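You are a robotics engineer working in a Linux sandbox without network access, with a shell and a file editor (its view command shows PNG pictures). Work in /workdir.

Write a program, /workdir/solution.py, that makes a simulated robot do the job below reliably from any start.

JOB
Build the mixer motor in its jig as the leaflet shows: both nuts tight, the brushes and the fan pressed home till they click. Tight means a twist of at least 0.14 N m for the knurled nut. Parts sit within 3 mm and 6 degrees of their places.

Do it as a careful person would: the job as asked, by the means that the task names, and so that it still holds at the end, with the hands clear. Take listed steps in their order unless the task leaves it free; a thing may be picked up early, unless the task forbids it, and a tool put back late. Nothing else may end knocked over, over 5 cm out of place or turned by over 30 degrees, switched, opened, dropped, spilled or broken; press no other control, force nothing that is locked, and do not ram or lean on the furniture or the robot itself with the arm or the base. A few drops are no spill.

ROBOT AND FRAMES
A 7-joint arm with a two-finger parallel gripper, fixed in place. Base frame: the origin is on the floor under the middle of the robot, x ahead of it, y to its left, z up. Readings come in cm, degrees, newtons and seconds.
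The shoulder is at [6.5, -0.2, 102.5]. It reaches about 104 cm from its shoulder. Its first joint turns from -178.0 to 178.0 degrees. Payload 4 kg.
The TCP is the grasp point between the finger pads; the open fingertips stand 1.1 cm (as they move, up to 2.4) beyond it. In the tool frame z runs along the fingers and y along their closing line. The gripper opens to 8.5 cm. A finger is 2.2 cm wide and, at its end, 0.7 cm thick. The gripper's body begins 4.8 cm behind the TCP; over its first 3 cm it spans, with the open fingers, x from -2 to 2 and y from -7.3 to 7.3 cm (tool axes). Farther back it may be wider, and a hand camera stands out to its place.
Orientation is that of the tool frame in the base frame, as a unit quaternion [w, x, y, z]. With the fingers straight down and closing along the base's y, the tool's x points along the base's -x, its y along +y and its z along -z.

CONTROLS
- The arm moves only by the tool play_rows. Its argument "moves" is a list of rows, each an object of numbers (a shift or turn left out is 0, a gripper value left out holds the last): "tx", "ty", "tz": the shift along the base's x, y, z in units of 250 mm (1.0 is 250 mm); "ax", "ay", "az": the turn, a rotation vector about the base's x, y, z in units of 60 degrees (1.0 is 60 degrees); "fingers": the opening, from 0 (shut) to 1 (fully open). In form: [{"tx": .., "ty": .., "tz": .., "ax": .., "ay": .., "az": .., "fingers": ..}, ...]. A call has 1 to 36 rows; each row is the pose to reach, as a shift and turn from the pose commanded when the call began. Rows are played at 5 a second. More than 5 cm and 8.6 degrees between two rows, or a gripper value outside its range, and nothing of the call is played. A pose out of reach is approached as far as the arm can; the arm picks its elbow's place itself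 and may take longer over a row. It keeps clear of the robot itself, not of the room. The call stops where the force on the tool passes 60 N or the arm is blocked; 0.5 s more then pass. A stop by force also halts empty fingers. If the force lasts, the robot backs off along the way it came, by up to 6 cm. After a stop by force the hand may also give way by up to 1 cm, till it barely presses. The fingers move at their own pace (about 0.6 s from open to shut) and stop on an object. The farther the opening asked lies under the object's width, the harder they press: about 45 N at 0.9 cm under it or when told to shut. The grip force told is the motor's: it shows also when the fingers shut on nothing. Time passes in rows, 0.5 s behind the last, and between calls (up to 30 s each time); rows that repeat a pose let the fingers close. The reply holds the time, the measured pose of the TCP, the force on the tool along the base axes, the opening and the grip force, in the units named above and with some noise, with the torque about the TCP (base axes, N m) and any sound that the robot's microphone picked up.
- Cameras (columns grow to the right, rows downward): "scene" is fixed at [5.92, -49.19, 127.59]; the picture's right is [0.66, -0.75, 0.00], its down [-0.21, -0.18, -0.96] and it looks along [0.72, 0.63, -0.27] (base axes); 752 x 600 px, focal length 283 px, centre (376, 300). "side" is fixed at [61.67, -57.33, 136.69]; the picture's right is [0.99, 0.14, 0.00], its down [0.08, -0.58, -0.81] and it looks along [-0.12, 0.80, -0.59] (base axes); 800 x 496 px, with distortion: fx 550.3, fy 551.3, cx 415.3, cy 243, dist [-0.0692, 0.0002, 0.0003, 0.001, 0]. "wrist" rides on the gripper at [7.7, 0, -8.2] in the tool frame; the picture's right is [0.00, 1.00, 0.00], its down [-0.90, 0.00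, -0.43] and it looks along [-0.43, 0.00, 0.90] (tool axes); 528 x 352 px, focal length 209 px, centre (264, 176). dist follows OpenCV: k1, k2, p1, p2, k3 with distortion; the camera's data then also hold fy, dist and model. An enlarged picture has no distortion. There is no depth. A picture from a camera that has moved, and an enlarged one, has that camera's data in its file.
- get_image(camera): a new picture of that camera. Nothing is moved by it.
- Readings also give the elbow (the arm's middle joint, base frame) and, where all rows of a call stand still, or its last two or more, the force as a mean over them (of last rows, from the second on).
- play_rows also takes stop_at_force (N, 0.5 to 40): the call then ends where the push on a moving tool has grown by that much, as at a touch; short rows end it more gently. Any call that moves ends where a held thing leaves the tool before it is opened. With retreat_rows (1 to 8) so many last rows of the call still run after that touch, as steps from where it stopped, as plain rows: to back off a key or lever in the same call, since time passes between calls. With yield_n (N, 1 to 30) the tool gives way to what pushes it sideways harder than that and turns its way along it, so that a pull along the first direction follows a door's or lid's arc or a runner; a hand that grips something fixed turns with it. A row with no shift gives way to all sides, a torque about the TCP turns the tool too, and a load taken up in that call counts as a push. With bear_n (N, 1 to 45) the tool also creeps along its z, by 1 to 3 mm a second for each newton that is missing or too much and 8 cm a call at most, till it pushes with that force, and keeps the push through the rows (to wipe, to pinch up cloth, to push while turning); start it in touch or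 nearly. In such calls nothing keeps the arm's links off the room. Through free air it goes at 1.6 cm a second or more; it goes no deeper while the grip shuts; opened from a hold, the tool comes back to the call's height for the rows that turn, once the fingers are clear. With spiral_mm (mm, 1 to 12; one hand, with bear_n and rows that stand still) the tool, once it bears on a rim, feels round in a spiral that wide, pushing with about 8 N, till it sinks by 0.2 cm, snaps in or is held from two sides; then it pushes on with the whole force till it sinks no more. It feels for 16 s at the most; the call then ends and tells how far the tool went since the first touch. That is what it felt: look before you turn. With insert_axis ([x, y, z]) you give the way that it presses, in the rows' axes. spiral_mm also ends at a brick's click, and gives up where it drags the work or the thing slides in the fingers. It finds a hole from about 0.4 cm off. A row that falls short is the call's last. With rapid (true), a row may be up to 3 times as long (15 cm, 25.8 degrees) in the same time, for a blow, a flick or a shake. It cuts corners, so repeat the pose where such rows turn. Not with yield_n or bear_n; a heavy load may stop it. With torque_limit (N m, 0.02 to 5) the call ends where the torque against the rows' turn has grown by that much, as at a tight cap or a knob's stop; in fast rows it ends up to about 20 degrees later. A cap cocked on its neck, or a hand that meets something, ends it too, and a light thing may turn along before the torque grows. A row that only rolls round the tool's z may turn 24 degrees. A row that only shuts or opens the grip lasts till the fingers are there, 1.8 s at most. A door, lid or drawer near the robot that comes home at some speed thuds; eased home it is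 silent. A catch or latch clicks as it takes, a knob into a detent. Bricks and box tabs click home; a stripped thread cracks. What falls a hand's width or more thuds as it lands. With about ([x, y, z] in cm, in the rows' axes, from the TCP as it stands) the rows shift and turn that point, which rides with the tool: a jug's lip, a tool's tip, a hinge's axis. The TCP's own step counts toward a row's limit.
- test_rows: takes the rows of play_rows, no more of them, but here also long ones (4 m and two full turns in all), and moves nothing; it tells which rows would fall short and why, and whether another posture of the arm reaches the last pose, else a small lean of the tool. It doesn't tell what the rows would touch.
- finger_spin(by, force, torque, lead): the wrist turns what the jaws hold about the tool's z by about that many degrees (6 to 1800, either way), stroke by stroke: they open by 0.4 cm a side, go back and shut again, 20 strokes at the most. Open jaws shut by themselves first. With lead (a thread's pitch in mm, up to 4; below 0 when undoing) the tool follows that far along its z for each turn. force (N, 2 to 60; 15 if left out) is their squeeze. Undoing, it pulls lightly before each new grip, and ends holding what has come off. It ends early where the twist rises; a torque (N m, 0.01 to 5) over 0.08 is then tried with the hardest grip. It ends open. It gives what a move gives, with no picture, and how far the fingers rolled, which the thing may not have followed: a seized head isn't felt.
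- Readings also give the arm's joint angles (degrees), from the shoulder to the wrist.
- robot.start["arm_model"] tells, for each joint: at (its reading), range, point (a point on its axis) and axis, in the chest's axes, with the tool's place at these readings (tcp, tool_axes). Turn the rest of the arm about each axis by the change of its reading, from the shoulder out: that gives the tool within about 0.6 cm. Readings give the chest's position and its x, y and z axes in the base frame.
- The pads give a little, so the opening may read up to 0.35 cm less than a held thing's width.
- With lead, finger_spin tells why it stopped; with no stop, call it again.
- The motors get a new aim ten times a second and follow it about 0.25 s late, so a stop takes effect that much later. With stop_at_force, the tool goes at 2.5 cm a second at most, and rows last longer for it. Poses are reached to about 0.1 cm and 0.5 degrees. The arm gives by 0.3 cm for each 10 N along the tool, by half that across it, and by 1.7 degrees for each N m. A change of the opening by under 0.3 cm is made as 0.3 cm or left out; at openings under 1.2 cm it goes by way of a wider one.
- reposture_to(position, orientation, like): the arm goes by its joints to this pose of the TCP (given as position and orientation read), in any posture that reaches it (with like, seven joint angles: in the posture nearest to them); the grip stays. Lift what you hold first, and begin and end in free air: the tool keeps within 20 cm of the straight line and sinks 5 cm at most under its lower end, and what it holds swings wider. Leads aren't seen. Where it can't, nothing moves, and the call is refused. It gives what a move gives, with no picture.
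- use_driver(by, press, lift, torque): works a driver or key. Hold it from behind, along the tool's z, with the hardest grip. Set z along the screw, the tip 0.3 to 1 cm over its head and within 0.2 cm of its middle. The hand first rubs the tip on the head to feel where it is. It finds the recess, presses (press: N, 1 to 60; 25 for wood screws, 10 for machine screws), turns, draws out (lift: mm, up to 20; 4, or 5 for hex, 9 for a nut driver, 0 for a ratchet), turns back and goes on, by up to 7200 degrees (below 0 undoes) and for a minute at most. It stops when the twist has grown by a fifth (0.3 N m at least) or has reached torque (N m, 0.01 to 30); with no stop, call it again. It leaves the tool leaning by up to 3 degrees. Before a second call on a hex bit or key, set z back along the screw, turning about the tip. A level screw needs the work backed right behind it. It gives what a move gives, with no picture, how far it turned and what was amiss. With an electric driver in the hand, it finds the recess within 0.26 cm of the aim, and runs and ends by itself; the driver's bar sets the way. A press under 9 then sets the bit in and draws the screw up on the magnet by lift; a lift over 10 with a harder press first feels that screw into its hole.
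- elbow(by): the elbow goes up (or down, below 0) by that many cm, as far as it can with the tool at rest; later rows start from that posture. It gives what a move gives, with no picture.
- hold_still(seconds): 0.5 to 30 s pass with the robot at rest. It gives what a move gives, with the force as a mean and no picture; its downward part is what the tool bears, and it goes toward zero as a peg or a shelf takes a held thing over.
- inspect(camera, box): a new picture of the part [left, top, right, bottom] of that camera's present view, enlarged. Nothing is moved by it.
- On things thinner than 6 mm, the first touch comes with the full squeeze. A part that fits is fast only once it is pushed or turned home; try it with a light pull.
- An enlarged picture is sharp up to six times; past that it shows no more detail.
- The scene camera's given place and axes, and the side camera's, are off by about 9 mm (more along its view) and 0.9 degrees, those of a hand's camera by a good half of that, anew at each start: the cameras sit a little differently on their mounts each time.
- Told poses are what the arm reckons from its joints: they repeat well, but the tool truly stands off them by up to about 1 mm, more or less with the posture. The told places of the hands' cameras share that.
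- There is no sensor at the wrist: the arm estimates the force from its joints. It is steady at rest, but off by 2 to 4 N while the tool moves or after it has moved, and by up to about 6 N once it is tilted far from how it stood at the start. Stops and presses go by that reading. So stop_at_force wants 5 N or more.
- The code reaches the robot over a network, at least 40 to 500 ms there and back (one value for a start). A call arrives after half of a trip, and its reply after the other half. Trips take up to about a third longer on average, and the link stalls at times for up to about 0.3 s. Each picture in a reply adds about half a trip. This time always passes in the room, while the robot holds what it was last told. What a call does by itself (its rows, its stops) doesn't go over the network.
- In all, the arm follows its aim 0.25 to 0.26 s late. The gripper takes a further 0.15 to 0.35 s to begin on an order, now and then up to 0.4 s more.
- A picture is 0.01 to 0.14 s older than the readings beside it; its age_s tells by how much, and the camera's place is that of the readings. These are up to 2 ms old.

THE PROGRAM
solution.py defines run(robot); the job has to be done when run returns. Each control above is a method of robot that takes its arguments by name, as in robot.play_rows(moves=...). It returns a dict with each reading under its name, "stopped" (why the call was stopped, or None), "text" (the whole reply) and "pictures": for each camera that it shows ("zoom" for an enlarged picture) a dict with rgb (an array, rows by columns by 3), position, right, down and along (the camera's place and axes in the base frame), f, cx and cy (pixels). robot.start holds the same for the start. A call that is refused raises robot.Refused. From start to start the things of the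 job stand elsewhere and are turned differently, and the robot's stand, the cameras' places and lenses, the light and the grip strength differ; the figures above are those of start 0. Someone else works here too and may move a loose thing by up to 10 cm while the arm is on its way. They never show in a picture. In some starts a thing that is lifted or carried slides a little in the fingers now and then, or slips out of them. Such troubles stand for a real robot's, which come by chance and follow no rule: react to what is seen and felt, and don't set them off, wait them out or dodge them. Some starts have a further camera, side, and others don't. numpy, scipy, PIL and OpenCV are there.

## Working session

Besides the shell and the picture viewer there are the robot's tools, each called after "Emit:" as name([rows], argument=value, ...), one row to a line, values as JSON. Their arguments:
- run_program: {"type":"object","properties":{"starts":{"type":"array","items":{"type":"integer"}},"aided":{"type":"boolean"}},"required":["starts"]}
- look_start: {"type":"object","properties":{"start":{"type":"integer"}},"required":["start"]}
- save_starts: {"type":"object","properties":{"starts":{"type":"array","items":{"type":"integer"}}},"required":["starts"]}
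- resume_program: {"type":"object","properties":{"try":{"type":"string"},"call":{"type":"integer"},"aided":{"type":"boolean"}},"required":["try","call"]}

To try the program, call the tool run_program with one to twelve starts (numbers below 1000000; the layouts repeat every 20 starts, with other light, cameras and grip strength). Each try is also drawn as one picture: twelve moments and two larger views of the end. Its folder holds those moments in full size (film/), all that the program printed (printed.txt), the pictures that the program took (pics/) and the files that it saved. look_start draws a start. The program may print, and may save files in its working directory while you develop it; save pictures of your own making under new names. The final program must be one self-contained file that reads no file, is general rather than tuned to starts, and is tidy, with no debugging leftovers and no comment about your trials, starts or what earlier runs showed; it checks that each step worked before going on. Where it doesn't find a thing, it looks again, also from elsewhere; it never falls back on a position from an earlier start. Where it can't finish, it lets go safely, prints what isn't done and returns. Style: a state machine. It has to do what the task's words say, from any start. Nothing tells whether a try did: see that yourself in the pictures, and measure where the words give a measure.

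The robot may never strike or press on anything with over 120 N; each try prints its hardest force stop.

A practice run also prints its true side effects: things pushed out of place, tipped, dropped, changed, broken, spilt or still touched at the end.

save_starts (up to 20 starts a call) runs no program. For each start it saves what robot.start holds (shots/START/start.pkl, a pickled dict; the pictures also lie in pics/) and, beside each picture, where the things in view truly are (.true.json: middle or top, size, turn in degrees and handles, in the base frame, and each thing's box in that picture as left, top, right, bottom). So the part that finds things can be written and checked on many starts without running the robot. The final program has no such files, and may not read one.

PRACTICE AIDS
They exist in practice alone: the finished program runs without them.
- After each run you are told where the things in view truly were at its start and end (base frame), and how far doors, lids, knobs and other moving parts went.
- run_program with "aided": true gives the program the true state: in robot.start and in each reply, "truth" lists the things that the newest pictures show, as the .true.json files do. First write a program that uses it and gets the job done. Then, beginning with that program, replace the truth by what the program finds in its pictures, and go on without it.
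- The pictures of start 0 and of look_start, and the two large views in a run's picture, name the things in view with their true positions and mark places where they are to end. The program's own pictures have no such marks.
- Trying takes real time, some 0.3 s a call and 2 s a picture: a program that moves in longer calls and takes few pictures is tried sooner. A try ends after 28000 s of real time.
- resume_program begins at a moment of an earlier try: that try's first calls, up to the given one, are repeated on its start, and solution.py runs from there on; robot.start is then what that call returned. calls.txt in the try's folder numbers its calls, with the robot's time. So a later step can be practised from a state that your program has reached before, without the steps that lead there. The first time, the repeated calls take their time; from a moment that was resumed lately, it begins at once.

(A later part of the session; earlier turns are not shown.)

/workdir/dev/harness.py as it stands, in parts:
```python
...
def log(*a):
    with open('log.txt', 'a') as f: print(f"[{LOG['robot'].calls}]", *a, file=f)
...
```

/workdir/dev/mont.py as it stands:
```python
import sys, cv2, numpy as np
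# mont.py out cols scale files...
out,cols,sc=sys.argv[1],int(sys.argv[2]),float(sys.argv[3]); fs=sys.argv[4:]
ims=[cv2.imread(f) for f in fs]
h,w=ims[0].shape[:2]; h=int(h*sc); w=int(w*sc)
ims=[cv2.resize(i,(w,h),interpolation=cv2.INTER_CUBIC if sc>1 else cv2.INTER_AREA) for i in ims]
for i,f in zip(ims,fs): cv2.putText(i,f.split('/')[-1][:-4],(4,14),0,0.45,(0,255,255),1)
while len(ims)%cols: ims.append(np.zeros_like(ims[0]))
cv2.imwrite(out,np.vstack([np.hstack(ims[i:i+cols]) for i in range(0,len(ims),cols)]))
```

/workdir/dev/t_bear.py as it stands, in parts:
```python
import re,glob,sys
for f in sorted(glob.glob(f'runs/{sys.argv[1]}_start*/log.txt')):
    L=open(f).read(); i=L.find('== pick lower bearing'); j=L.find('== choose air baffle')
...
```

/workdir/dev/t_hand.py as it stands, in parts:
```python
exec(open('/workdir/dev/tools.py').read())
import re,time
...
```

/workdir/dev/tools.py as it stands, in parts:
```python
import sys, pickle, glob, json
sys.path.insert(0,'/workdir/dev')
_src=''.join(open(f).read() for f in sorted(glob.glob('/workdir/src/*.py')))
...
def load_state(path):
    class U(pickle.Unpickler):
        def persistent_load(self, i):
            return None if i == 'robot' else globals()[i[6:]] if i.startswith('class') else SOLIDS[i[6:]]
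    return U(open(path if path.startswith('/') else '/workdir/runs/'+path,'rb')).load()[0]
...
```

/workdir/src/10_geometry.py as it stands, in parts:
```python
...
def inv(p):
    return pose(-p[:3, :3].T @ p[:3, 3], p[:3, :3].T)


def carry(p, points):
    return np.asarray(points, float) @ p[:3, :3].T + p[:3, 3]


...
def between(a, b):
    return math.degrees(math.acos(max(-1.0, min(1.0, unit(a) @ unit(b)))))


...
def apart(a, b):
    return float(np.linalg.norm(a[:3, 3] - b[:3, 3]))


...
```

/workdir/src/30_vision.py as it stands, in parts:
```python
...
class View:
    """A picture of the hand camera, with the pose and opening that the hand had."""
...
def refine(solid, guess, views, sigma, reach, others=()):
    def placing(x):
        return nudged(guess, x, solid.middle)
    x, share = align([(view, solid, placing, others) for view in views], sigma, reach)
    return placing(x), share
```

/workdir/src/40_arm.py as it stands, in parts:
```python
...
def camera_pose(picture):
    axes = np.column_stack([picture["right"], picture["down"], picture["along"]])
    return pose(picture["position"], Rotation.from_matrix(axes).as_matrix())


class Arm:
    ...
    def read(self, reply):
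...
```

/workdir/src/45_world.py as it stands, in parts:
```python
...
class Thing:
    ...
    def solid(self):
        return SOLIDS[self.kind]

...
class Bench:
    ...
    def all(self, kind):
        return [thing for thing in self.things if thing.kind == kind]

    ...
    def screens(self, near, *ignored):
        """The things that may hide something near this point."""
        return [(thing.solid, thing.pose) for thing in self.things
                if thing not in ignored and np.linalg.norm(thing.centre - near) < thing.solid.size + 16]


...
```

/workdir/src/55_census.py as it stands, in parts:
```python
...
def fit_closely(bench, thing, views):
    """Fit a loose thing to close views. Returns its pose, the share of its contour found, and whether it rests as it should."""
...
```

```bash
cd /workdir && ./lg 052 104 300 400 "aimed\|anchor\|push\|hand fit\|==" 190 | head -32; cd runs; python ../dev/mont.py /tmp/m1.png 2 0.75 052_start111/n0240_located.jpg $(ls 052_start111/n03[56]*_located.jpg | head -1) 052_start104/n0315_inhand.jpg 052_start104/n0350_inhand.jpg
```

```text
[301] verified armature share 0.53 at [31.7 38.69 82.74] moved [0.01 0.05 0.05] rot [0.5 0.15 -0.] TRUE [31.7, 38.7, 82.7] tilt 0 local=[0.1 -0.08 0.85] tilt=0.48
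[307] located sleeve share 0.43 at [39.22 32.32 73.52] moved [-0.24 0.51 1.14] rot [-12.66 13.15 179.05] TRUE [39.2, 32.2, 73.2] tilt 72 flat=False
[307] grasp kind=sleeve staging=True pitch=-20 hold=[-1.03 0.01 3.98] polar=[42.17 46.33 74.91 58.36 0.3 90.29]
[310] pre-grasp sleeve share 0.34 at [39.19 32.21 73.52] moved [-0.03 -0.11 -0.] rot [-0. 0.01 0.22] 
[313] closed width=1.20 want=1.20 force=[0.5 3. -0.1] err=[0.01 0.01 0.02]
[314] in hand sleeve share 0.40 at [39.19 32.18 73.64] moved [-0.01 -0.03 0.12] rot [20.41 19.03 0.1] by=1.11 slid=[-0.99 0. 0.03] turn=[-0.01 27.84 -0.]
[315] in hand sleeve share 0.41 at [39.19 32.18 73.64] moved [0. -0.03 0.12] rot [20.42 19.03 0.09] by=0.00 slid=[0. 0. 0.] turn=[-0. 0.01 -0.]
[315] SLID kind=sleeve by=1.11 unsure=True
[317] in hand sleeve share 0.60 at [39.3 32.09 78.27] moved [0.08 -0.11 4.67] rot [11.43 10.83 0.17] by=1.23 slid=[-0.08 0. -0.43] turn=[0.11 15.69 0.]
[318] in hand sleeve share 0.54 at [39.29 32.09 78.22] moved [0.07 -0.11 4.62] rot [11.41 10.87 0.22] by=0.03 slid=[-0.02 -0. 0.02] turn=[0.06 0. 0.]
[318] SLID kind=sleeve by=1.20 unsure=True
[318] set down back=True at=[40.31 31.01 74.93] polar=[42.09 46.25 74.93 58.21 0.43 90.7]
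[322] in hand sleeve share 0.62 at [39.26 32.08 73.91] moved [-0.03 -0.02 -4.32] rot [-0.35 -0.04 0.09] by=0.38 slid=[-0.31 0. 0.17] turn=[0.06 -0.35 0.]
[322] SLID kind=sleeve by=0.38 unsure=True
[331] located sleeve share 0.46 at [38.95 32.19 72.59] moved [-0.35 0.08 -1.29] rot [-24.5 -19.92 -6.48] TRUE [39.2, 32.4, 73.2] tilt 73 flat=True
[331] TROUBLE in plan: there is no way to grasp the sleeve 
[337] located sleeve share 0.65 at [39.1 32.27 73.19] moved [0.15 0.08 0.61] rot [-26.99 6.7 2.72] TRUE [39.2, 32.4, 73.2] tilt 73 flat=False
[337] grasp kind=sleeve staging=True pitch=-10 hold=[-0.81 -0.34 4.15] polar=[42.14 46.2 74.63 63.15 0.3 90.27]
[342] located bearing share 0.55 at [46.97 24.89 73.78] moved [0.11 -0.12 -0.2] rot [0. 0. 3.78] TRUE [47.0, 25.0, 73.7] tilt 0 flat=True
[342] grasp kind=sleeve staging=True pitch=-10 hold=[-0.81 -0.34 4.15] polar=[42.14 46.2 74.63 63.15 0.3 90.27]
[344] pre-grasp sleeve share 0.76 at [39.17 32.24 73.19] moved [0.08 -0.03 -0.] rot [0.02 0.03 0.12] 
[349] closed width=1.20 want=1.20 force=[1.8 2.6 6.4] err=[0.11 0.1 0.08]
[350] in hand sleeve share 0.27 at [39.21 32.33 73.22] moved [0.03 0.09 0.03] rot [-0.1 0.12 0.16] by=0.05 slid=[0.02 -0.01 0.04] turn=[-0. -0.02 0.]
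[350] SLID kind=sleeve by=0.00 unsure=True
[352] in hand sleeve share 0.42 at [39.2 32.3 77.11] moved [-0.09 -0.04 3.92] rot [-0.29 0.24 0.23] by=0.19 slid=[0.17 0.01 -0.07] turn=[-0.01 0.03 0.]
[352] SLID kind=sleeve by=0.19 unsure=False
[352] set down back=False at=[24. 55.95 76.17] polar=[72.15 58.77 76.17 -1.99 9.6 10.59]
[355] in hand sleeve share 0.52 at [23.85 55.17 76.97] moved [-15.4 22.83 -0.13] rot [-72.85 -23.13 -42.84] by=0.17 slid=[0.05 0.01 0.15] turn=[0.02 -1.48 0.]
[355] SLID kind=sleeve by=0.17 unsure=False
[355] set down back=False at=[23.99 55.92 76.32] polar=[72.15 58.74 76.32 -1.73 8.14 10.59]
[357] in hand sleeve share 0.61 at [23.93 55.21 77.18] moved [0.1 0.11 0.22] rot [0.72 -0.43 0.49] by=0.04 slid=[0.01 0.01 0.01] turn=[-0.02 -0.52 -0.]
[361] in hand sleeve share 0.64 at [23.81 55.21 74.23] moved [-0.13 0.06 -2.9] rot [0.45 -0.14 -0.05] by=0.02 slid=[-0.01 0.01 -0.01] turn=[0. 0.33 -0.]
```

View /tmp/m1.png

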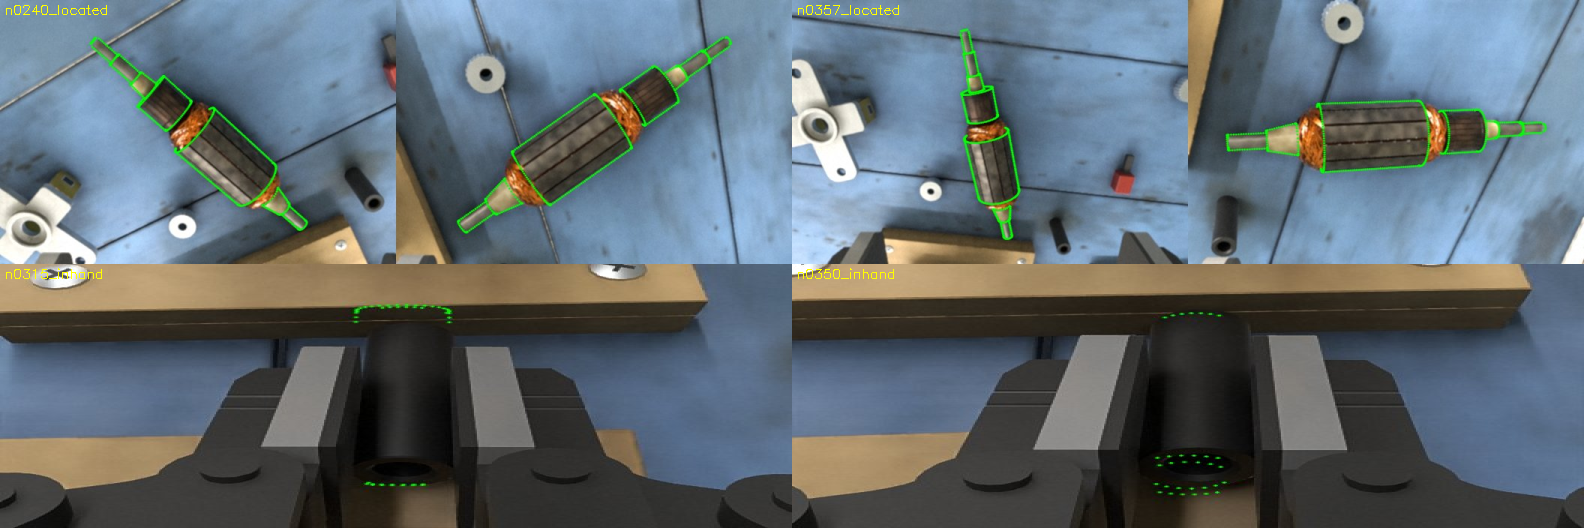

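```bash
cd /workdir && ls dev; ls runs/052_start104/pics | sed -n '100,106p'; ls runs/052_start104/pics | wc -l; grep -c inspect runs/052_start104/calls.txt; cat runs/052_start104/pics/$(ls runs/052_start104/pics | grep json | sed -n 50p); grep -l "pics" dev/*.py; du -sh runs
```

```text
base.py
e1.py
h_data.py
h_map.py
h_measure.py
h_t.py
harness.py
mont.py
par.sh
sub.py
t_bear.py
t_bear2.py
t_census.py
t_dbg.py
t_hand.py
t_jig.py
t_plan.py
t_swap.py
tools.py
131_zoom.png
133_zoom.json
133_zoom.png
137_zoom.json
137_zoom.png
140_zoom.json
140_zoom.png
500
247
{"position": [32.02, 64.42, 107.0], "right": [0.9287, -0.3708, 0.0009], "down": [-0.3347, -0.8372, 0.4325], "along": [-0.1597, -0.402, -0.9016], "f": 489.6, "cx": 265.2, "cy": 206.5, "age_s": 0.128}dev/t_hand.py
6.8G	runs
```

```bash
cd /workdir && cat dev/t_hand.py | head -40; cat > dev/t_close.py <<'E'
# offline check of fit_closely on the 'located' looks of runs: python dev/t_close.py glob part nparts [kinds]
exec(open('/workdir/dev/tools.py').read())
import os,time
def pic_view(d,n,eye,w=8.5):
    z=json.load(open(f'{d}/pics/{n:03d}_zoom.json')); z['rgb']=cv2.imread(f'{d}/pics/{n:03d}_zoom.png')[...,::-1]
    return View(z,camera_pose(z)@inv(eye.told),w,eye)
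def cases(pat,kinds=None):
    for d in sorted(glob.glob(pat)):
        ins=[int(l.split()[0]) for l in open(d+'/calls.txt') if 'inspect' in l]
        states=sorted(glob.glob(d+'/s[0-9]*.pkl'))
        for m in re.finditer(r'\[(\d+)\] located (.*?) share ([\d.]+) at \[(.*?)\] moved \[(.*?)\].*?TRUE \[(.*?)\] tilt (\d+)',open(d+'/log.txt').read()):
            n=int(m[1])
            if kinds and m[2] not in kinds: continue
            yield d,n,m[2],float(m[3]),np.array(m[4].split(),float)-np.array(m[5].split(),float),np.array(m[6].split(','),float),int(m[7]),[s for s in states if int(os.path.basename(s)[1:5])<n-1][-1],[i for i in ins if i<=n][-2:]
def load_case(c):
    d,n,kind,share,was,T,tilt,st,ins=c
    job=load_state('/workdir/'+st); th=min(job.bench.all(kind),key=lambda t:np.linalg.norm(t.centre-was))
    return job,th,[pic_view(d,i,job.arm.eye) for i in ins]
if __name__=='__main__' and len(sys.argv)>3:
    for c in list(cases(sys.argv[1],sys.argv[4].split(',') if len(sys.argv)>4 else None))[int(sys.argv[2])::int(sys.argv[3])]:
        job,th,views=load_case(c); t=time.time()
        placed,share,flat=fit_closely(job.bench,th,views); t=time.time()-t
        sc=job.bench.screens(th.centre,th)
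        single=[refine(th.solid,placed,[v],(0.08,0.08,0.02,0.2,0.2,0.3),0.25,sc) for v in views]
        e=carry(placed,th.solid.middle)-c[5]
        print(c[0][5:],c[1],c[2].replace(' ','_'),f'{c[3]:.2f} {share:.2f} {np.mean([s for _,s in single]):.2f} {apart(single[0][0],single[1][0]):.2f} {np.hypot(*e[:2]):.2f} {e[2]:.2f} {between(placed[:3,2],Z):.0f} {c[6]} {int(flat)} {t:.1f}',flush=True)
E
export OMP_NUM_THREADS=1 OPENBLAS_NUM_THREADS=1; time (python dev/t_close.py 'runs/05[02]_start*' 0 2 > /tmp/c0.txt & python dev/t_close.py 'runs/05[02]_start*' 1 2 > /tmp/c1.txt; wait); cat /tmp/c0.txt /tmp/c1.txt | sort > /tmp/close_base.txt; wc -l /tmp/close_base.txt; awk '$5<0.45 || $8>0.3 || $9>0.25 || $9<-0.25' /tmp/close_base.txt
```

```text
exec(open('/workdir/dev/tools.py').read())
import re,time
run=sys.argv[1]; d=f'/workdir/runs/{run}'
states=sorted(glob.glob(d+'/s0*.pkl'))
R={}
def note(w,**k): R.update(k)
out=[]
INS=[int(l.split()[0]) for l in open(d+'/calls.txt') if 'inspect' in l]; ZS=sorted(glob.glob(d+'/pics/*_zoom.json'),key=lambda p:int(p.split('/')[-1].split('_')[0]))
for f in sorted(glob.glob(d+'/n*_inhand.jpg')):
    n=int(re.search(r'n(\d+)_in',f).group(1))
    st=[s for s in states if int(re.search(r's(\d+)_',s.split('/')[-1]).group(1))<n][-1]
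    job=load_state(st)
    if not job.held: continue
    z=ZS[INS.index(n)]; j=json.load(open(z)); j['rgb']=cv2.imread(z[:-4]+'png')[...,::-1]
    v=View(j,camera_pose(j)@inv(job.arm.eye.told),job.arm.opening,job.arm.eye)
    guess=v.tool@inv(job.hold); t=time.time()
    placed,share=fit_in_hand(v,job.held,job.grasp.grip,guess,job.bench.screens(guess[:3,3],job.held),(0.03,0.03,0.3,2.0))
    piv=(*job.grasp.grip.at,job.grasp.grip.z1)
    mv=(carry(placed,piv)-carry(guess,piv))@v.tool[:3,:3]; ro=rotvec(placed@inv(guess))@v.tool[:3,:3]
    S=R['shares']; flag=share!=S[0]
    if flag or len(sys.argv)>2: print(run[-2:],n,job.held.kind,np.round(S,2),np.round(mv,2),np.round(ro,1),f'{time.time()-t:.1f}s')
    out.append((S[1]-S[0],S[2]-S[0]))
    if flag: cv2.imwrite(f'/tmp/hand_{run[-2:]}_{n}.jpg',overlay(v,[(job.held.solid,placed)])[...,::-1])
print(run[-2:],'gains',np.round(np.sort(out,0)[-4:].T,2).tolist())
0 /tmp/close_base.txtTraceback (most recent call last):
  File "/workdir/dev/t_close.py", line 21, in <module>
    job,th,views=load_case(c); t=time.time()
                 ~~~~~~~~~^^^
  File "/workdir/dev/t_close.py", line 18, in load_case
    return job,th,[pic_view(d,i,job.arm.eye) for i in ins]
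                   ~~~~~~~~^^^^^^^^^^^^^^^^^
  File "/workdir/dev/t_close.py", line 5, in pic_view
    z=json.load(open(f'{d}/pics/{n:03d}_zoom.json')); z['rgb']=cv2.imread(f'{d}/pics/{n:03d}_zoom.png')[...,::-1]
                ~~~~^^^^^^^^^^^^^^^^^^^^^^^^^^^^^^^
FileNotFoundError: [Errno 2] No such file or directory: 'runs/050_start36/pics/088_zoom.json'
Traceback (most recent call last):
  File "/workdir/dev/t_close.py", line 21, in <module>
    job,th,views=load_case(c); t=time.time()
                 ~~~~~~~~~^^^
  File "/workdir/dev/t_close.py", line 17, in load_case
    job=load_state('/workdir/'+st); th=min(job.bench.all(kind),key=lambda t:np.linalg.norm(t.centre-was))
                                       ~~~^^^^^^^^^^^^^^^^^^^^^^^^^^^^^^^^^^^^^^^^^^^^^^^^^^^^^^^^^^^^^^^
ValueError: min() iterable argument is empty

real	0m2.990s
user	0m5.505s
sys	0m0.407s
```

```bash
cd /workdir && ls && wc -l src/*.py && cat mk.sh && cat dev/harness.py && cat src/10_geometry.py src/20_parts.py src/22_models.py
```

```text
__pycache__
dev
lg
mk.sh
pics
runs
shots
solution.py
src
start0
tr
truth_all.txt
   253 src/10_geometry.py
    54 src/20_parts.py
    53 src/22_models.py
   207 src/30_vision.py
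   178 src/40_arm.py
   140 src/45_world.py
    51 src/48_colour.py
    72 src/50_survey.py
   277 src/55_census.py
   154 src/60_grasp.py
    98 src/62_staging.py
   216 src/70_hand.py
   613 src/80_job.py
    11 src/90_run.py
  2377 total
#!/bin/bash
# mk.sh [resume.pkl] [stop tuple] [from state] [hook file]
cd /workdir
{ cat src/*.py; echo "RESUME = '$1'; STOP = ${2:-None}; FROM_STATE = '$3'"; cat dev/harness.py; [ -n "$4" ] && cat $4; } > solution.py
python -m py_compile solution.py


# ======== development harness
import pickle, sys, types, time, traceback, os
LOG = {'n': 0, 'file': None, 'robot': None, 'truth': {}}
def fmt(v):
    if isinstance(v, (np.ndarray, list, tuple)) and len(v) and not isinstance(v[0], str): return np.array2string(np.asarray(v, float), precision=2, suppress_small=True).replace('\n', '')
    return f'{v:.2f}' if isinstance(v, float) else str(v)
def log(*a):
    with open('log.txt', 'a') as f: print(f"[{LOG['robot'].calls}]", *a, file=f)
def note(what, thing=None, placed=None, share=None, views=(), show=None, **kw):
    s = what
    if thing is not None:
        s += f' {thing.kind} share {share:.2f} at {fmt(carry(placed, thing.solid.middle))} moved {fmt(carry(placed, thing.solid.middle) - thing.centre)} rot {fmt(rotvec(placed @ inv(thing.pose)))}'
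        show = (views, [(thing.solid, placed)])
        if what in ('verified', 'located', 'traced') and 'truth' in LOG['robot'].start:
            LOG['robot'].hold_still(seconds=0.5)
            T = [t for t in LOG['truth'].values() if NAMES.get(t['name']) == thing.kind]
            if T: t = min(T, key=lambda t: math.dist(t['centre'], carry(placed, thing.solid.middle))); s += f" TRUE {t['centre']} tilt {t['tilt']}"
    elif share is not None: kw['share'] = share
    if show:
        ims = []
        for v in show[0]:
            im = np.ascontiguousarray(v.rgb.copy())
            for solid, at in show[1]:
                job = LOG['job']
                others = job.bench.screens(at[:3, 3], thing) if job.bench else []
                others = [(a, b) for a, b in others if not (a.prisms is solid.prisms and apart(b, at) < 1)]
                e = v.visible(solid, at, others)
                for u, w in v.project(carry(at, e[:, :3])): cv2.circle(im, (int(u * 16), int(w * 16)), 12, (0, 255, 0), -1, cv2.LINE_AA, 4)
            ims.append(im)
        name = f"n{LOG['robot'].calls:04d}_{what.replace(' ', '')}.jpg"
        cv2.imwrite(name, np.hstack(ims)[..., ::-1], [cv2.IMWRITE_JPEG_QUALITY, 85])
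    if what == 'push' and LOG.get('watch'):
        LOG['truth'].clear(); LOG['robot'].hold_still(seconds=0.5); kw['T'] = str([true(k) for k in LOG['watch']])
    if what in ('census', 'free fit'): return
    log(s, ' '.join(f'{k}={fmt(v)}' for k, v in kw.items()))
class Counting:
    def __init__(self, robot, calls=0): self._r, self.calls, self.start, self.Refused = robot, calls, robot.start, robot.Refused
    def __getattr__(self, name):
        f = getattr(self._r, name)
        def call(**kw):
            r = f(**kw); self.calls += 1
            if r.get('stopped') and 'stop_at_force' not in kw: log('STOP', name, r['stopped'])
            if 'heard' in r['text']: log('HEARD', heard(r['text']))
            if 'joint angles' in r and (abs(r['joint angles'][4]) > 150 or abs(r['joint angles'][2]) > 95): log('JOINTS', r['joint angles'])
            if r.get('stopped') and 'stop_at_force' in kw and 'changed by as much' not in r['stopped']: log('STOP', r['stopped'])
            olds = list(LOG['truth'])
            for t in r.get('truth', []) or []:
                old = [k for k in olds if k[0] == t['name']]; job = LOG.get('job')
                if len(old) < sum(u['name'] == t['name'] for u in r['truth']) or len(old) < (KINDS[NAMES[t['name']]].count if NAMES.get(t['name']) in KINDS else 1): old = []
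                if job and job.bench and old and min(math.dist(k[1], t['centre']) for k in old) > 0.6 and not (job.held and job.held.kind == NAMES.get(t['name'])) and math.dist(t['centre'][:2], job.jig.centre[:2]) > 6:
                    log('MOVED', t['name'], t['centre'], t['tilt'], 'from', min((k[1] for k in old), key=lambda c: math.dist(c, t['centre'])), 'tcp', r.get('position'))
                for k in [k for k in LOG['truth'] if k[0] == t['name'] and math.dist(k[1], t['centre']) < 1]: del LOG['truth'][k]
                LOG['truth'][t['name'], tuple(t['centre'])] = t
            return r
        return call
def heard(text): return [l for l in text.split('\n') if any(k in l for k in ('sound', 'click', 'thud', 'heard'))]
def stock(job, new):
    T = truth_census(job)
    def err(a): return min([np.linalg.norm(a.centre - t.centre) for t in T if t.kind == a.kind] or [99])
    log('stock', ' '.join(f'{a.kind[:4]}{err(a):.1f}' for a in new), 'missing', job.missing())
def surveyed(job): job.arm.read(job.arm.robot.hold_still(seconds=0.5))
NAMES = {"lower bracket": "lower bracket", "sealed bearing": "bearing", "mixer armature": "armature", "air baffle": "air baffle", "field coil": "field coil", "upper bracket": "upper bracket", "spacer sleeve": "sleeve", "knurled nut": "nut", "carbon brush": "brush", "cooling fan": "fan", "drilled block": "block", "parts board": "board", "leaflet": "leaflet"}
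def from_truth(t):
    kind = NAMES.get(t['name'])
    if not kind: return None
    R = turn(Z, t['yaw']); c = np.array(t['centre'], float)
    if kind == 'leaflet': return Thing(kind, pose(np.r_[c[:2], 72] - R @ Y * 9.65, R @ turn(X, 62.5)))
    if kind == 'brush': R = turn(Z, t['yaw'] + 90)
    elif t['tilt'] > 5: R = R @ turn(X, t['tilt'])
    return Thing(kind, pose(c - R @ SOLIDS[kind].middle, R))
def truth_census(job): return [x for x in map(from_truth, LOG['truth'].values()) if x]
if 'census' not in globals(): census = truth_census
class P(pickle.Pickler):
    def persistent_id(self, o):
        if isinstance(o, Counting): return 'robot'
        if isinstance(o, type) and o.__name__ in globals() and globals()[o.__name__] is o and o.__module__ == Thing.__module__: return 'class ' + o.__name__
        if isinstance(o, Solid) : return 'solid ' + [k for k, v in SOLIDS.items() if v.prisms is o.prisms][0]
class U(pickle.Unpickler):
    def persistent_load(self, i):
        return LOG['robot'] if i == 'robot' else globals()[i[6:]] if i.startswith('class') else SOLIDS[i[6:]]
View.__getstate__ = lambda self: {**self.__dict__, 'blurred': {}, 'fields': {}}
def run(robot):
    LOG['robot'] = r = Counting(robot)
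    if RESUME:
        global STOP
        job, state, r.calls = min((U(open('/workdir/runs/' + f, 'rb')).load() for f in RESUME.split()), key=lambda s: math.dist(s[0].arm.tool[:3, 3], robot.start['position']))
        if isinstance(STOP, int): STOP = (len(job.done) + STOP, 'choose')
        state = FROM_STATE or state
        for k, v in dict(reason=None, entering=False, fast=True, mends=0, unsure=False, shares=[0.4], origin=None).items(): job.__dict__.setdefault(k, v)
        job.arm.__dict__.setdefault('gripping', job.held is not None)
        for t in (job.bench.things if job.bench else []): t.__dict__.setdefault('misses', 0)
    else: job, state = Job(r), 'survey'
    LOG['job'] = job; t0 = time.time()
    try:
        if 'hook' in globals(): state = hook(job, state)
        while state:
            log('==', state, STEPS[min(len(job.done), 13)].title, f't={time.time() - t0:.0f}')
            with open(f's{r.calls:04d}_{len(job.done)}_{state}.pkl', 'wb') as f: P(f).dump((job, state, r.calls))
            if STOP and (len(job.done), state) == STOP: break
            state = job.advance(state) if hasattr(job, 'advance') else getattr(job, state)()
    except Exception:
        log(traceback.format_exc()[-900:])
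    print('done', len(job.done), state, job.reason)
def side(job, point, name, half=3.0, cam='side'):
    p = pickle.load(open(f'/workdir/shots/{START}/start.pkl', 'rb'))['pictures'][cam]
    q = carry(inv(camera_pose(p)), point); u, v = q[:2] / q[2] * p['f'] + (p['cx'], p['cy']); h = max(half * p['f'] / q[2], 40)
    z = LOG['robot'].inspect(camera=cam, box=[int(u - 1.6 * h), int(v - h), int(u + 1.6 * h), int(v + h)])['pictures']['zoom']
    cv2.imwrite(name + '.jpg', z['rgb'][..., ::-1])
def true(kind): return [(t['centre'], t['tilt']) for t in LOG['truth'].values() if NAMES.get(t['name']) == kind]
START = 0
import contextlib
import copy
import itertools
import math
import re
from collections import namedtuple

import cv2
import numpy as np
from scipy.ndimage import binary_fill_holes, distance_transform_edt, maximum_filter
from scipy.optimize import least_squares
from scipy.spatial import cKDTree
from scipy.spatial.transform import Rotation

X, Y, Z = np.eye(3)


# ---------------------------------------------------------------- geometry
# Lengths are in cm and angles in degrees; a pose is a 4 x 4 matrix.

def unit(v):
    v = np.asarray(v, float)
    return v / math.hypot(*v)


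def turn(axis, angle):
    x, y, z = unit(axis).tolist()
    c, s = math.cos(math.radians(angle)), math.sin(math.radians(angle))
    k = 1 - c
    return np.array([(c + x * x * k, x * y * k - z * s, x * z * k + y * s),
                     (x * y * k + z * s, c + y * y * k, y * z * k - x * s),
                     (x * z * k - y * s, y * z * k + x * s, c + z * z * k)])


def rotvec(matrix):
    return Rotation.from_matrix(matrix[:3, :3]).as_rotvec(degrees=True)


def pose(position=(0, 0, 0), rotation=np.eye(3)):
    result = np.eye(4)
    result[:3, :3], result[:3, 3] = rotation, position
    return result


def shift(x=0.0, y=0.0, z=0.0):
    return pose((x, y, z))


def spin(axis, angle):
    return pose(rotation=turn(axis, angle))


def twist(six):
    """The pose for a shift (first three numbers) and a rotation vector (last three)."""
    return pose(six[:3], Rotation.from_rotvec(six[3:], degrees=True).as_matrix())


def inv(p):
    return pose(-p[:3, :3].T @ p[:3, 3], p[:3, :3].T)


def carry(p, points):
    return np.asarray(points, float) @ p[:3, :3].T + p[:3, 3]


def wrap(angle, period=360):
    return (angle + period / 2) % period - period / 2


def heading(v):
    return math.degrees(math.atan2(v[1], v[0]))


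def between(a, b):
    return math.degrees(math.acos(max(-1.0, min(1.0, unit(a) @ unit(b)))))


def swing(a, b):
    """The smallest rotation that takes direction a to direction b."""
    axis = np.cross(a, b)
    return turn(axis, between(a, b)) if np.linalg.norm(axis) > 1e-9 else np.eye(3)


def blend(a, b, share):
    rotation = Rotation.from_rotvec(rotvec(b @ inv(a)) * share, degrees=True).as_matrix()
    return pose(a[:3, 3] + (b[:3, 3] - a[:3, 3]) * share, rotation @ a[:3, :3])


def apart(a, b):
    return float(np.linalg.norm(a[:3, 3] - b[:3, 3]))


def tool_down(yaw):
    """Fingers straight down, the hand camera standing out toward this heading."""
    return turn(Z, yaw) @ np.diag([1.0, -1.0, -1.0])


class Prism:
    """A rectangle with rounded corners, raised from z0 to z1 while it widens by `flare`."""

    def __init__(self, length, width, radius, z0, z1, at=(0, 0), angle=0, flare=0.0, cut=False):
        self.half, self.radius = np.array([length, width]) / 2, radius
        self.z0, self.z1, self.flare, self.cut = z0, z1, flare, cut
        self.at, self.axes = np.array(at, float), turn(Z, angle)[:2, :2]
        self.rims, self.sides = (0, 1), not cut

    def shows(self, rims=(), sides=False):
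        """Say which rims (0 foot, 1 top) and whether the sides make edges in a picture."""
        self.rims, self.sides = rims, sides
        return self

    def covers(self, points):
        q = np.abs((points[..., :2] - self.at) @ self.axes) - self.half + self.radius
        qx, qy = q[..., 0], q[..., 1]
        gap = np.hypot(np.maximum(qx, 0), np.maximum(qy, 0)) + np.minimum(np.maximum(qx, qy), 0)
        t = (points[..., 2] - self.z0) / (self.z1 - self.z0)
        return (t >= 0) & (t <= 1) & (gap < self.radius + self.flare * t)

    def outline(self, step):
        """Points round the foot, and their outward normals."""
        core, points, normals = self.half - self.radius, [], []
        corners = np.array([(1, 1), (-1, 1), (-1, -1), (1, -1), (1, 1)]) * core
        for i in range(4):
            count = math.ceil(self.radius * math.pi / 2 / step)
            for a in (i + (np.arange(count) + 0.5) / count) * math.pi / 2:
                normals.append((math.cos(a), math.sin(a)))
                points.append(corners[i] + self.radius * np.array(normals[-1]))
            side = (math.cos((i + 1) * math.pi / 2), math.sin((i + 1) * math.pi / 2))
            count = round(np.linalg.norm(corners[i + 1] - corners[i]) / step)
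            for t in (np.arange(count) + 0.5) / max(count, 1):
                normals.append(side)
                points.append(corners[i] * (1 - t) + corners[i + 1] * t + self.radius * np.array(side))
        return np.array(points) @ self.axes.T + self.at, np.array(normals) @ self.axes.T


def disc(diameter, z0, z1, at=(0, 0), top=None, cut=False):
    flare = 0.0 if top is None else (top - diameter) / 2
    return Prism(diameter, diameter, diameter / 2, z0, z1, at, flare=flare, cut=cut)


def hole(diameter, z0, z1, at=(0, 0), top=None):
    return disc(diameter, z0, z1, at, top, cut=True)


class Solid:
    """Prisms added and cut in order; it knows its creases, its skin and what it hides."""
    CELL = 0.05

    def __init__(self, prisms, step=0.15):
        self.prisms, self.step = prisms, step
        rims = [np.c_[p + n * prism.flare * t, np.full(len(p), z)]
                for prism in prisms if not prism.cut for p, n in [prism.outline(0.1)]
                for t, z in ((0, prism.z0), (1, prism.z1))]
        self.low, self.high = np.vstack(rims).min(0), np.vstack(rims).max(0)
        self.middle = (self.low + self.high) / 2
        self.size = np.linalg.norm(self.high - self.low) / 2
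        self.cell = max(self.CELL, (np.prod(self.high - self.low) / 3e6) ** (1 / 3))
        axes = [np.arange(a + self.cell / 2, b, self.cell) for a, b in zip(self.low, self.high)]
        plane = np.stack(np.meshgrid(axes[0], axes[1], [0.0], indexing="ij"), -1)[:, :, 0]
        self.grid = np.stack([self.covers(plane + Z * z, z) for z in axes[2]], -1)
        self.creases = self.find_creases()
        self.walls = [(prism, *prism.outline(min(0.05, prism.radius / 3)))
                      for prism in prisms if prism.z1 - prism.z0 > 0.25 and prism.sides]
        self.skin = self.find_skin(max(0.3, 1.6 * step))
        self.zone = None

    def covers(self, points, level=None):
        inside = np.zeros(points.shape[:-1], bool)
        for prism in self.prisms:
            if level is None or prism.z0 <= level <= prism.z1:
                part = prism.covers(points)
                inside = inside & ~part if prism.cut else inside | part
        return inside

    def find_creases(self):
        """Rim points at which the surface folds: their places, tangents and outward directions."""
        angles = (np.arange(24) + 0.5) * math.pi / 12
        found = []
        for prism in self.prisms:
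            p, n = prism.outline(self.step)
            n3 = np.c_[n, np.zeros(len(n))]
            ring = np.cos(angles)[:, None, None] * n3 + np.sin(angles)[:, None, None] * Z
            for t in prism.rims:
                points = np.c_[p + n * prism.flare * t, np.full(len(p), (prism.z0, prism.z1)[t])]
                inside = self.covers(points + 0.015 * ring)
                share = inside.mean(0)
                keep = (share > 0.1) & (share < 0.9) & (np.abs(share - 0.5) > 0.07)
                outward = (ring * ~inside[..., None]).sum(0)[keep]
                outward /= np.linalg.norm(outward, axis=1, keepdims=True)
                found.append(np.hstack([points[keep], np.cross(Z, n3[keep]), outward]))
        found = np.vstack(found)
        twins = cKDTree(found[:, :3]).query_pairs(self.step / 4, output_type="ndarray")
        return np.delete(found, twins[:, 1], 0)

    def find_skin(self, step):
        padded = np.pad(self.grid, 1)
        core = padded.copy()
        for axis in range(3):
            core &= np.roll(padded, 1, axis) & np.roll(padded, -1, axis)
        points = (np.argwhere(padded & ~core) - 0.5) * self.cell + self.low
        points = points[np.argsort(-np.linalg.norm(points - self.middle, axis=1), kind="stable")]
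        cells = np.floor(points / step).astype(int) @ np.array([1, 1 << 10, 1 << 20])
        return points[np.unique(cells, return_index=True)[1]]

    def contours(self, eye):
        """The creases and the walls' outlines, as seen from this point in the solid's frame."""
        found = [self.creases]
        for prism, p, n in self.walls:
            height = prism.z1 - prism.z0
            facing = ((eye[:2] - p) * n).sum(1) - prism.flare / height * (eye[2] - prism.z0)
            count = math.ceil(height / self.step)
            t = ((np.arange(count) + 0.5) / count)[:, None]
            for i in np.flatnonzero(facing * np.roll(facing, 1) < 0):
                share = facing[i] / (facing[i] - facing[i - 1])
                outward = np.r_[unit(n[i] + (n[i - 1] - n[i]) * share), 0]
                run = outward * prism.flare + Z * height
                points = np.r_[p[i] + (p[i - 1] - p[i]) * share, prism.z0] + t * run
                found.append(np.hstack([points, np.tile(np.r_[unit(run), outward], (count, 1))]))
        lines = np.vstack(found[1:] + [np.zeros((0, 9))])
        bare = self.covers(lines[:, :3] - 0.03 * lines[:, 6:]) & ~self.covers(lines[:, :3] + 0.03 * lines[:, 6:])
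        edges = np.vstack([self.creases, lines[bare]])
        return edges if self.zone is None else edges[self.zone(edges[:, :3])]

    def within(self, zone):
        """The same solid, showing only the contour points that pass this test."""
        part = copy.copy(self)
        part.zone = zone
        return part

    def hides(self, points, eye):
        """Which points the solid hides from the eye (all in the solid's frame)."""
        rays = eye - points
        length = np.linalg.norm(rays, axis=1)
        rays /= length[:, None]
        enter, leave = ray_span(points, rays, self.low, self.high)
        enter, leave = np.maximum(enter, 0), np.minimum(leave, length)
        hidden, crossing = np.zeros(len(points), bool), np.flatnonzero(enter < leave)
        if len(crossing):
            t = np.arange(0, (leave - enter)[crossing].max(), 2 * self.cell, dtype=np.float32)
            first = (points + rays * enter[:, None] - self.low)[crossing] / self.cell
            cells = (first.astype(np.float32)[:, None]
                     + (rays[crossing] / self.cell).astype(np.float32)[:, None] * t[:, None]).astype(np.int32)
            cells = np.clip(cells, 0, np.array(self.grid.shape) - 1)
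            solid = self.grid[cells[..., 0], cells[..., 1], cells[..., 2]]
            hidden[crossing] = (solid & (t < (leave - enter)[crossing, None])).any(1)
        return hidden


def ray_span(origins, rays, low, high):
    """Where rays enter and leave a box."""
    rays = np.where(np.abs(rays) < 1e-9, 1e-9, rays)
    a, b = (low - origins) / rays, (high - origins) / rays
    return np.minimum(a, b).max(-1), np.maximum(a, b).min(-1)


# ---------------------------------------------------------------- the hand

def tip_reach(opening):
    """How far the fingertips stand beyond the TCP."""
    return 1.13 + math.sqrt(5.715 ** 2 - (opening / 2 - 0.55) ** 2) - 4.355


def hand_boxes(opening):
    """The hand as boxes in the tool's frame: low corners, high corners, radii of the upright edges."""
    tip, y = tip_reach(opening), opening / 2
    finger = [(1.1, y, y + 0.75, tip - 3.8, tip),
              (0.8, y + 0.7, y + 1.4, tip - 3.8, tip - 0.6),
              (1.95, y + 0.1, y + 1.7, tip - 5.2, tip - 3.8),
              (1.4, y + 0.1, y + 3.15, tip - 5.7, tip - 4.4),
              (1.95, 0.6 + y * 0.3, min(y + 4.4, 7.3), tip - 7.2, tip - 5.2),
              (1.95, 0.0, 6.2 + y * 0.26, -9.5, tip - 7.2)]
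    boxes = [(-x, min(s * a, s * b), z0, x, max(s * a, s * b), z1, 0) for x, a, b, z0, z1 in finger for s in (1, -1)]
    boxes += [(-2.0, -3.8, -7.9, 2.0, 3.8, -4.8, 0),      # palm
              (-3.8, -3.8, -14.2, 3.8, 3.8, -7.9, 3.8),
              (-5.0, -1.6, -14.2, -3.5, 1.6, -10.0, 0),   # cable socket
              (3.0, -1.2, -14.0, 7.0, 1.2, -9.5, 0),      # camera and its bracket
              (5.5, -2.3, -12.5, 11.0, 2.3, -6.4, 0),
              (0.0, -4.8, -19.0, 8.0, 4.8, -14.2, 1.5),
              (-4.8, -4.8, -36.0, 4.8, 4.8, -14.2, 4.8)]  # wrist
    boxes = np.array(boxes)
    return boxes[:, :3], boxes[:, 3:6], boxes[:, 6]


SEEN_BOXES = slice(0, 13)


def hand_gap(tool, opening, points, most=3.0):
    """The distance from the hand to the nearest of the points, up to `most`."""
    low, high, radius = hand_boxes(opening)
    local = carry(inv(tool), points)
    local = local[((local > low.min(0) - most) & (local < high.max(0) + most)).all(1)]
    gap = most
    for a, b, r in zip(low, high, radius):
        q = np.abs(local - (a + b) / 2) - (b - a) / 2
        q = q[q.max(1) < gap]
        if len(q):
            side = np.hypot(*np.maximum(q[:, :2] + r, 0).T) + np.minimum((q[:, :2] + r).max(1), 0) - r
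            depth = np.minimum(np.maximum(side, q[:, 2]), 0)
            gap = min(gap, (np.hypot(np.maximum(side, 0), np.maximum(q[:, 2], 0)) + depth).min())
    return float(gap)


def hand_lowest(tool, opening):
    low, high, radius = hand_boxes(opening)
    up = tool[2, :3]
    half = (high - low) / 2 - radius[:, None] * (1, 1, 0)
    return float(((low + high) / 2 @ up - half @ np.abs(up) - radius * np.hypot(*up[:2])).min() + tool[2, 3])


# ---------------------------------------------------------------- the things
# Each stands on z = 0 of its own frame; x runs from stud to stud.

STUD_X = 3.9
STUDS = ((STUD_X, 0), (-STUD_X, 0))
PEGS = [(x, 3.5) for x in (-6, 0, 6)]
FEET = [(a * 3.6, b * 1.6) for a in (1, -1) for b in (1, -1)]


def seat(z):
    """A bearing's seat on a plate whose top is at z."""
    return [disc(2.86, z, z + 0.4), hole(2.26, z, z + 0.32).shows((0,)), hole(2.26, z + 0.32, z + 0.4, top=2.42),
            hole(1.2, z - 0.6, z)]


SHAPES = {
    "jig": [Prism(15, 10, 0.02, 0, 1.8)]
           + [p for at in FEET for p in (hole(1.06, 1.0, 1.8, at).shows(), hole(1.06, 1.72, 1.8, at, top=1.22))]
           + [disc(0.8, 1.8, 1.83, (a * 6.5, b * 3.95)) for a in (1, -1) for b in (1, -1)],
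    "board": [Prism(20, 12, 0.02, 0, 0.8)] + [disc(0.55, 0.8, 1.4, (x, -2.5)) for x in (-7.5, -2.5, 2.5, 7.5)]
             + [p for at in PEGS for p in (disc(1.4, 0.8, 1.4, at), disc(0.55, 1.4, 2.0, at))],
    "leaflet": [Prism(42, 29.7, 0.02, -0.2, 0, (0, 14.85))],
    "block": [Prism(8, 8, 0.02, 0, 2.4), hole(0.88, 0.6, 2.4).shows(), hole(0.88, 2.32, 2.4, top=1.04)],
    "lower bracket": [Prism(9.62, 5.02, 0.8, 1.12, 1.7)] + seat(1.7) + [disc(1.0, 0, 1.12, at) for at in FEET]
                     + [p for at in STUDS for p in (disc(1.2, 1.7, 5.0, at), disc(0.58, 5.0, 16.6, at).shows((0,), True),
                                                    disc(0.58, 16.6, 16.7, at, top=0.4).shows((1,)))],
    "bearing": [disc(2.2, 0, 0.7), hole(1.9, 0.66, 0.7).shows((1,)), disc(1.2, 0.6, 0.7), hole(0.84, 0, 0.7)],
    "air baffle": [disc(6.1, 0, 1.7), Prism(9.2, 1.6, 0.75, 1.42, 1.7), hole(5.5, 0.3, 1.7), hole(3.9, 0, 0.3)]
                  + [hole(0.7, 1.42, 1.7, at) for at in STUDS],
    "field coil": [disc(5.7, 1.0, 6.2), Prism(9.18, 1.34, 0.66, 1.0, 6.2)]
                  + [Prism(4, 0.5, 0.02, 0.9, 6.3, (0, y), cut=True) for y in (3, -3)]
                  + [p.shows() for z0, z1 in ((0, 1.0), (6.2, 7.2))
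                     for p in (disc(5.3, z0, z1), Prism(6, 1.5, 0.02, z0, z1, cut=True))]
                  + [hole(3.9, 0, 7.2).shows(), hole(3.9, 6.12, 6.2).shows((1,))]
                  + [p for at in STUDS for p in (hole(0.66, 0, 7, at).shows(), hole(0.66, 6.12, 6.2, at, top=0.82))],
    "armature": [disc(0.78, 0, 16.2), disc(0.6, 16.2, 17.6).shows((0,), True), disc(0.6, 17.6, 17.7, top=0.44).shows((1,)), disc(1.04, 1.9, 3.4, top=1.66),
                 disc(1.8, 3.4, 3.8, top=2.7).shows(), disc(2.7, 3.8, 4.6, top=3.3).shows(), disc(3.57, 4.6, 10),
                 disc(3.3, 10, 10.8, top=2.8).shows(), disc(2.8, 10.8, 11.3, top=1.9).shows(),
                 disc(2.38, 11.33, 13.5), disc(1.12, 13.5, 14.62, top=0.95)],
    "sleeve": [disc(1.2, 0, 4.2), hole(0.66, 0, 4.2).shows(), hole(0.66, 4.12, 4.2, top=0.82).shows((1,)),
               hole(0.82, 0, 0.08, top=0.66).shows((0,))],
    "upper bracket": [Prism(9.42, 2.5, 0.8, 2.5, 3.1), Prism(2.2, 6.4, 0.3, 2.5, 3.1)] + seat(3.1)
                     + [Prism(1.68, 1.7, 0.02, 0, 2.5, (0, y)) for y in (2.35, -2.35)]
                     + [hole(0.7, 2.5, 3.1, at) for at in STUDS],
    "nut": [disc(1.3, 0, 0.7), disc(1.88, 0.7, 1.6), hole(0.65, 0, 1.6)],
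    "brush": [Prism(1.7, 1.4, 0.1, 0, 1.4, (-0.85, 0)), Prism(1.7, 0.6, 0.02, 0.4, 1.0, (0.85, 0))],
    "fan": [disc(5, 0.05, 0.24), disc(1.6, 0, 1.6)]
           + [Prism(4.96, 0.14, 0.02, 0.24, 1.22, angle=a).shows((1,)) for a in range(0, 180, 30)] + [hole(0.64, 0, 1.6)],
}
COARSE = {"jig": 0.25, "board": 0.25, "block": 0.25, "leaflet": 0.6}
SOLIDS = {name: Solid(prisms, COARSE.get(name, 0.12)) for name, prisms in SHAPES.items()}
```

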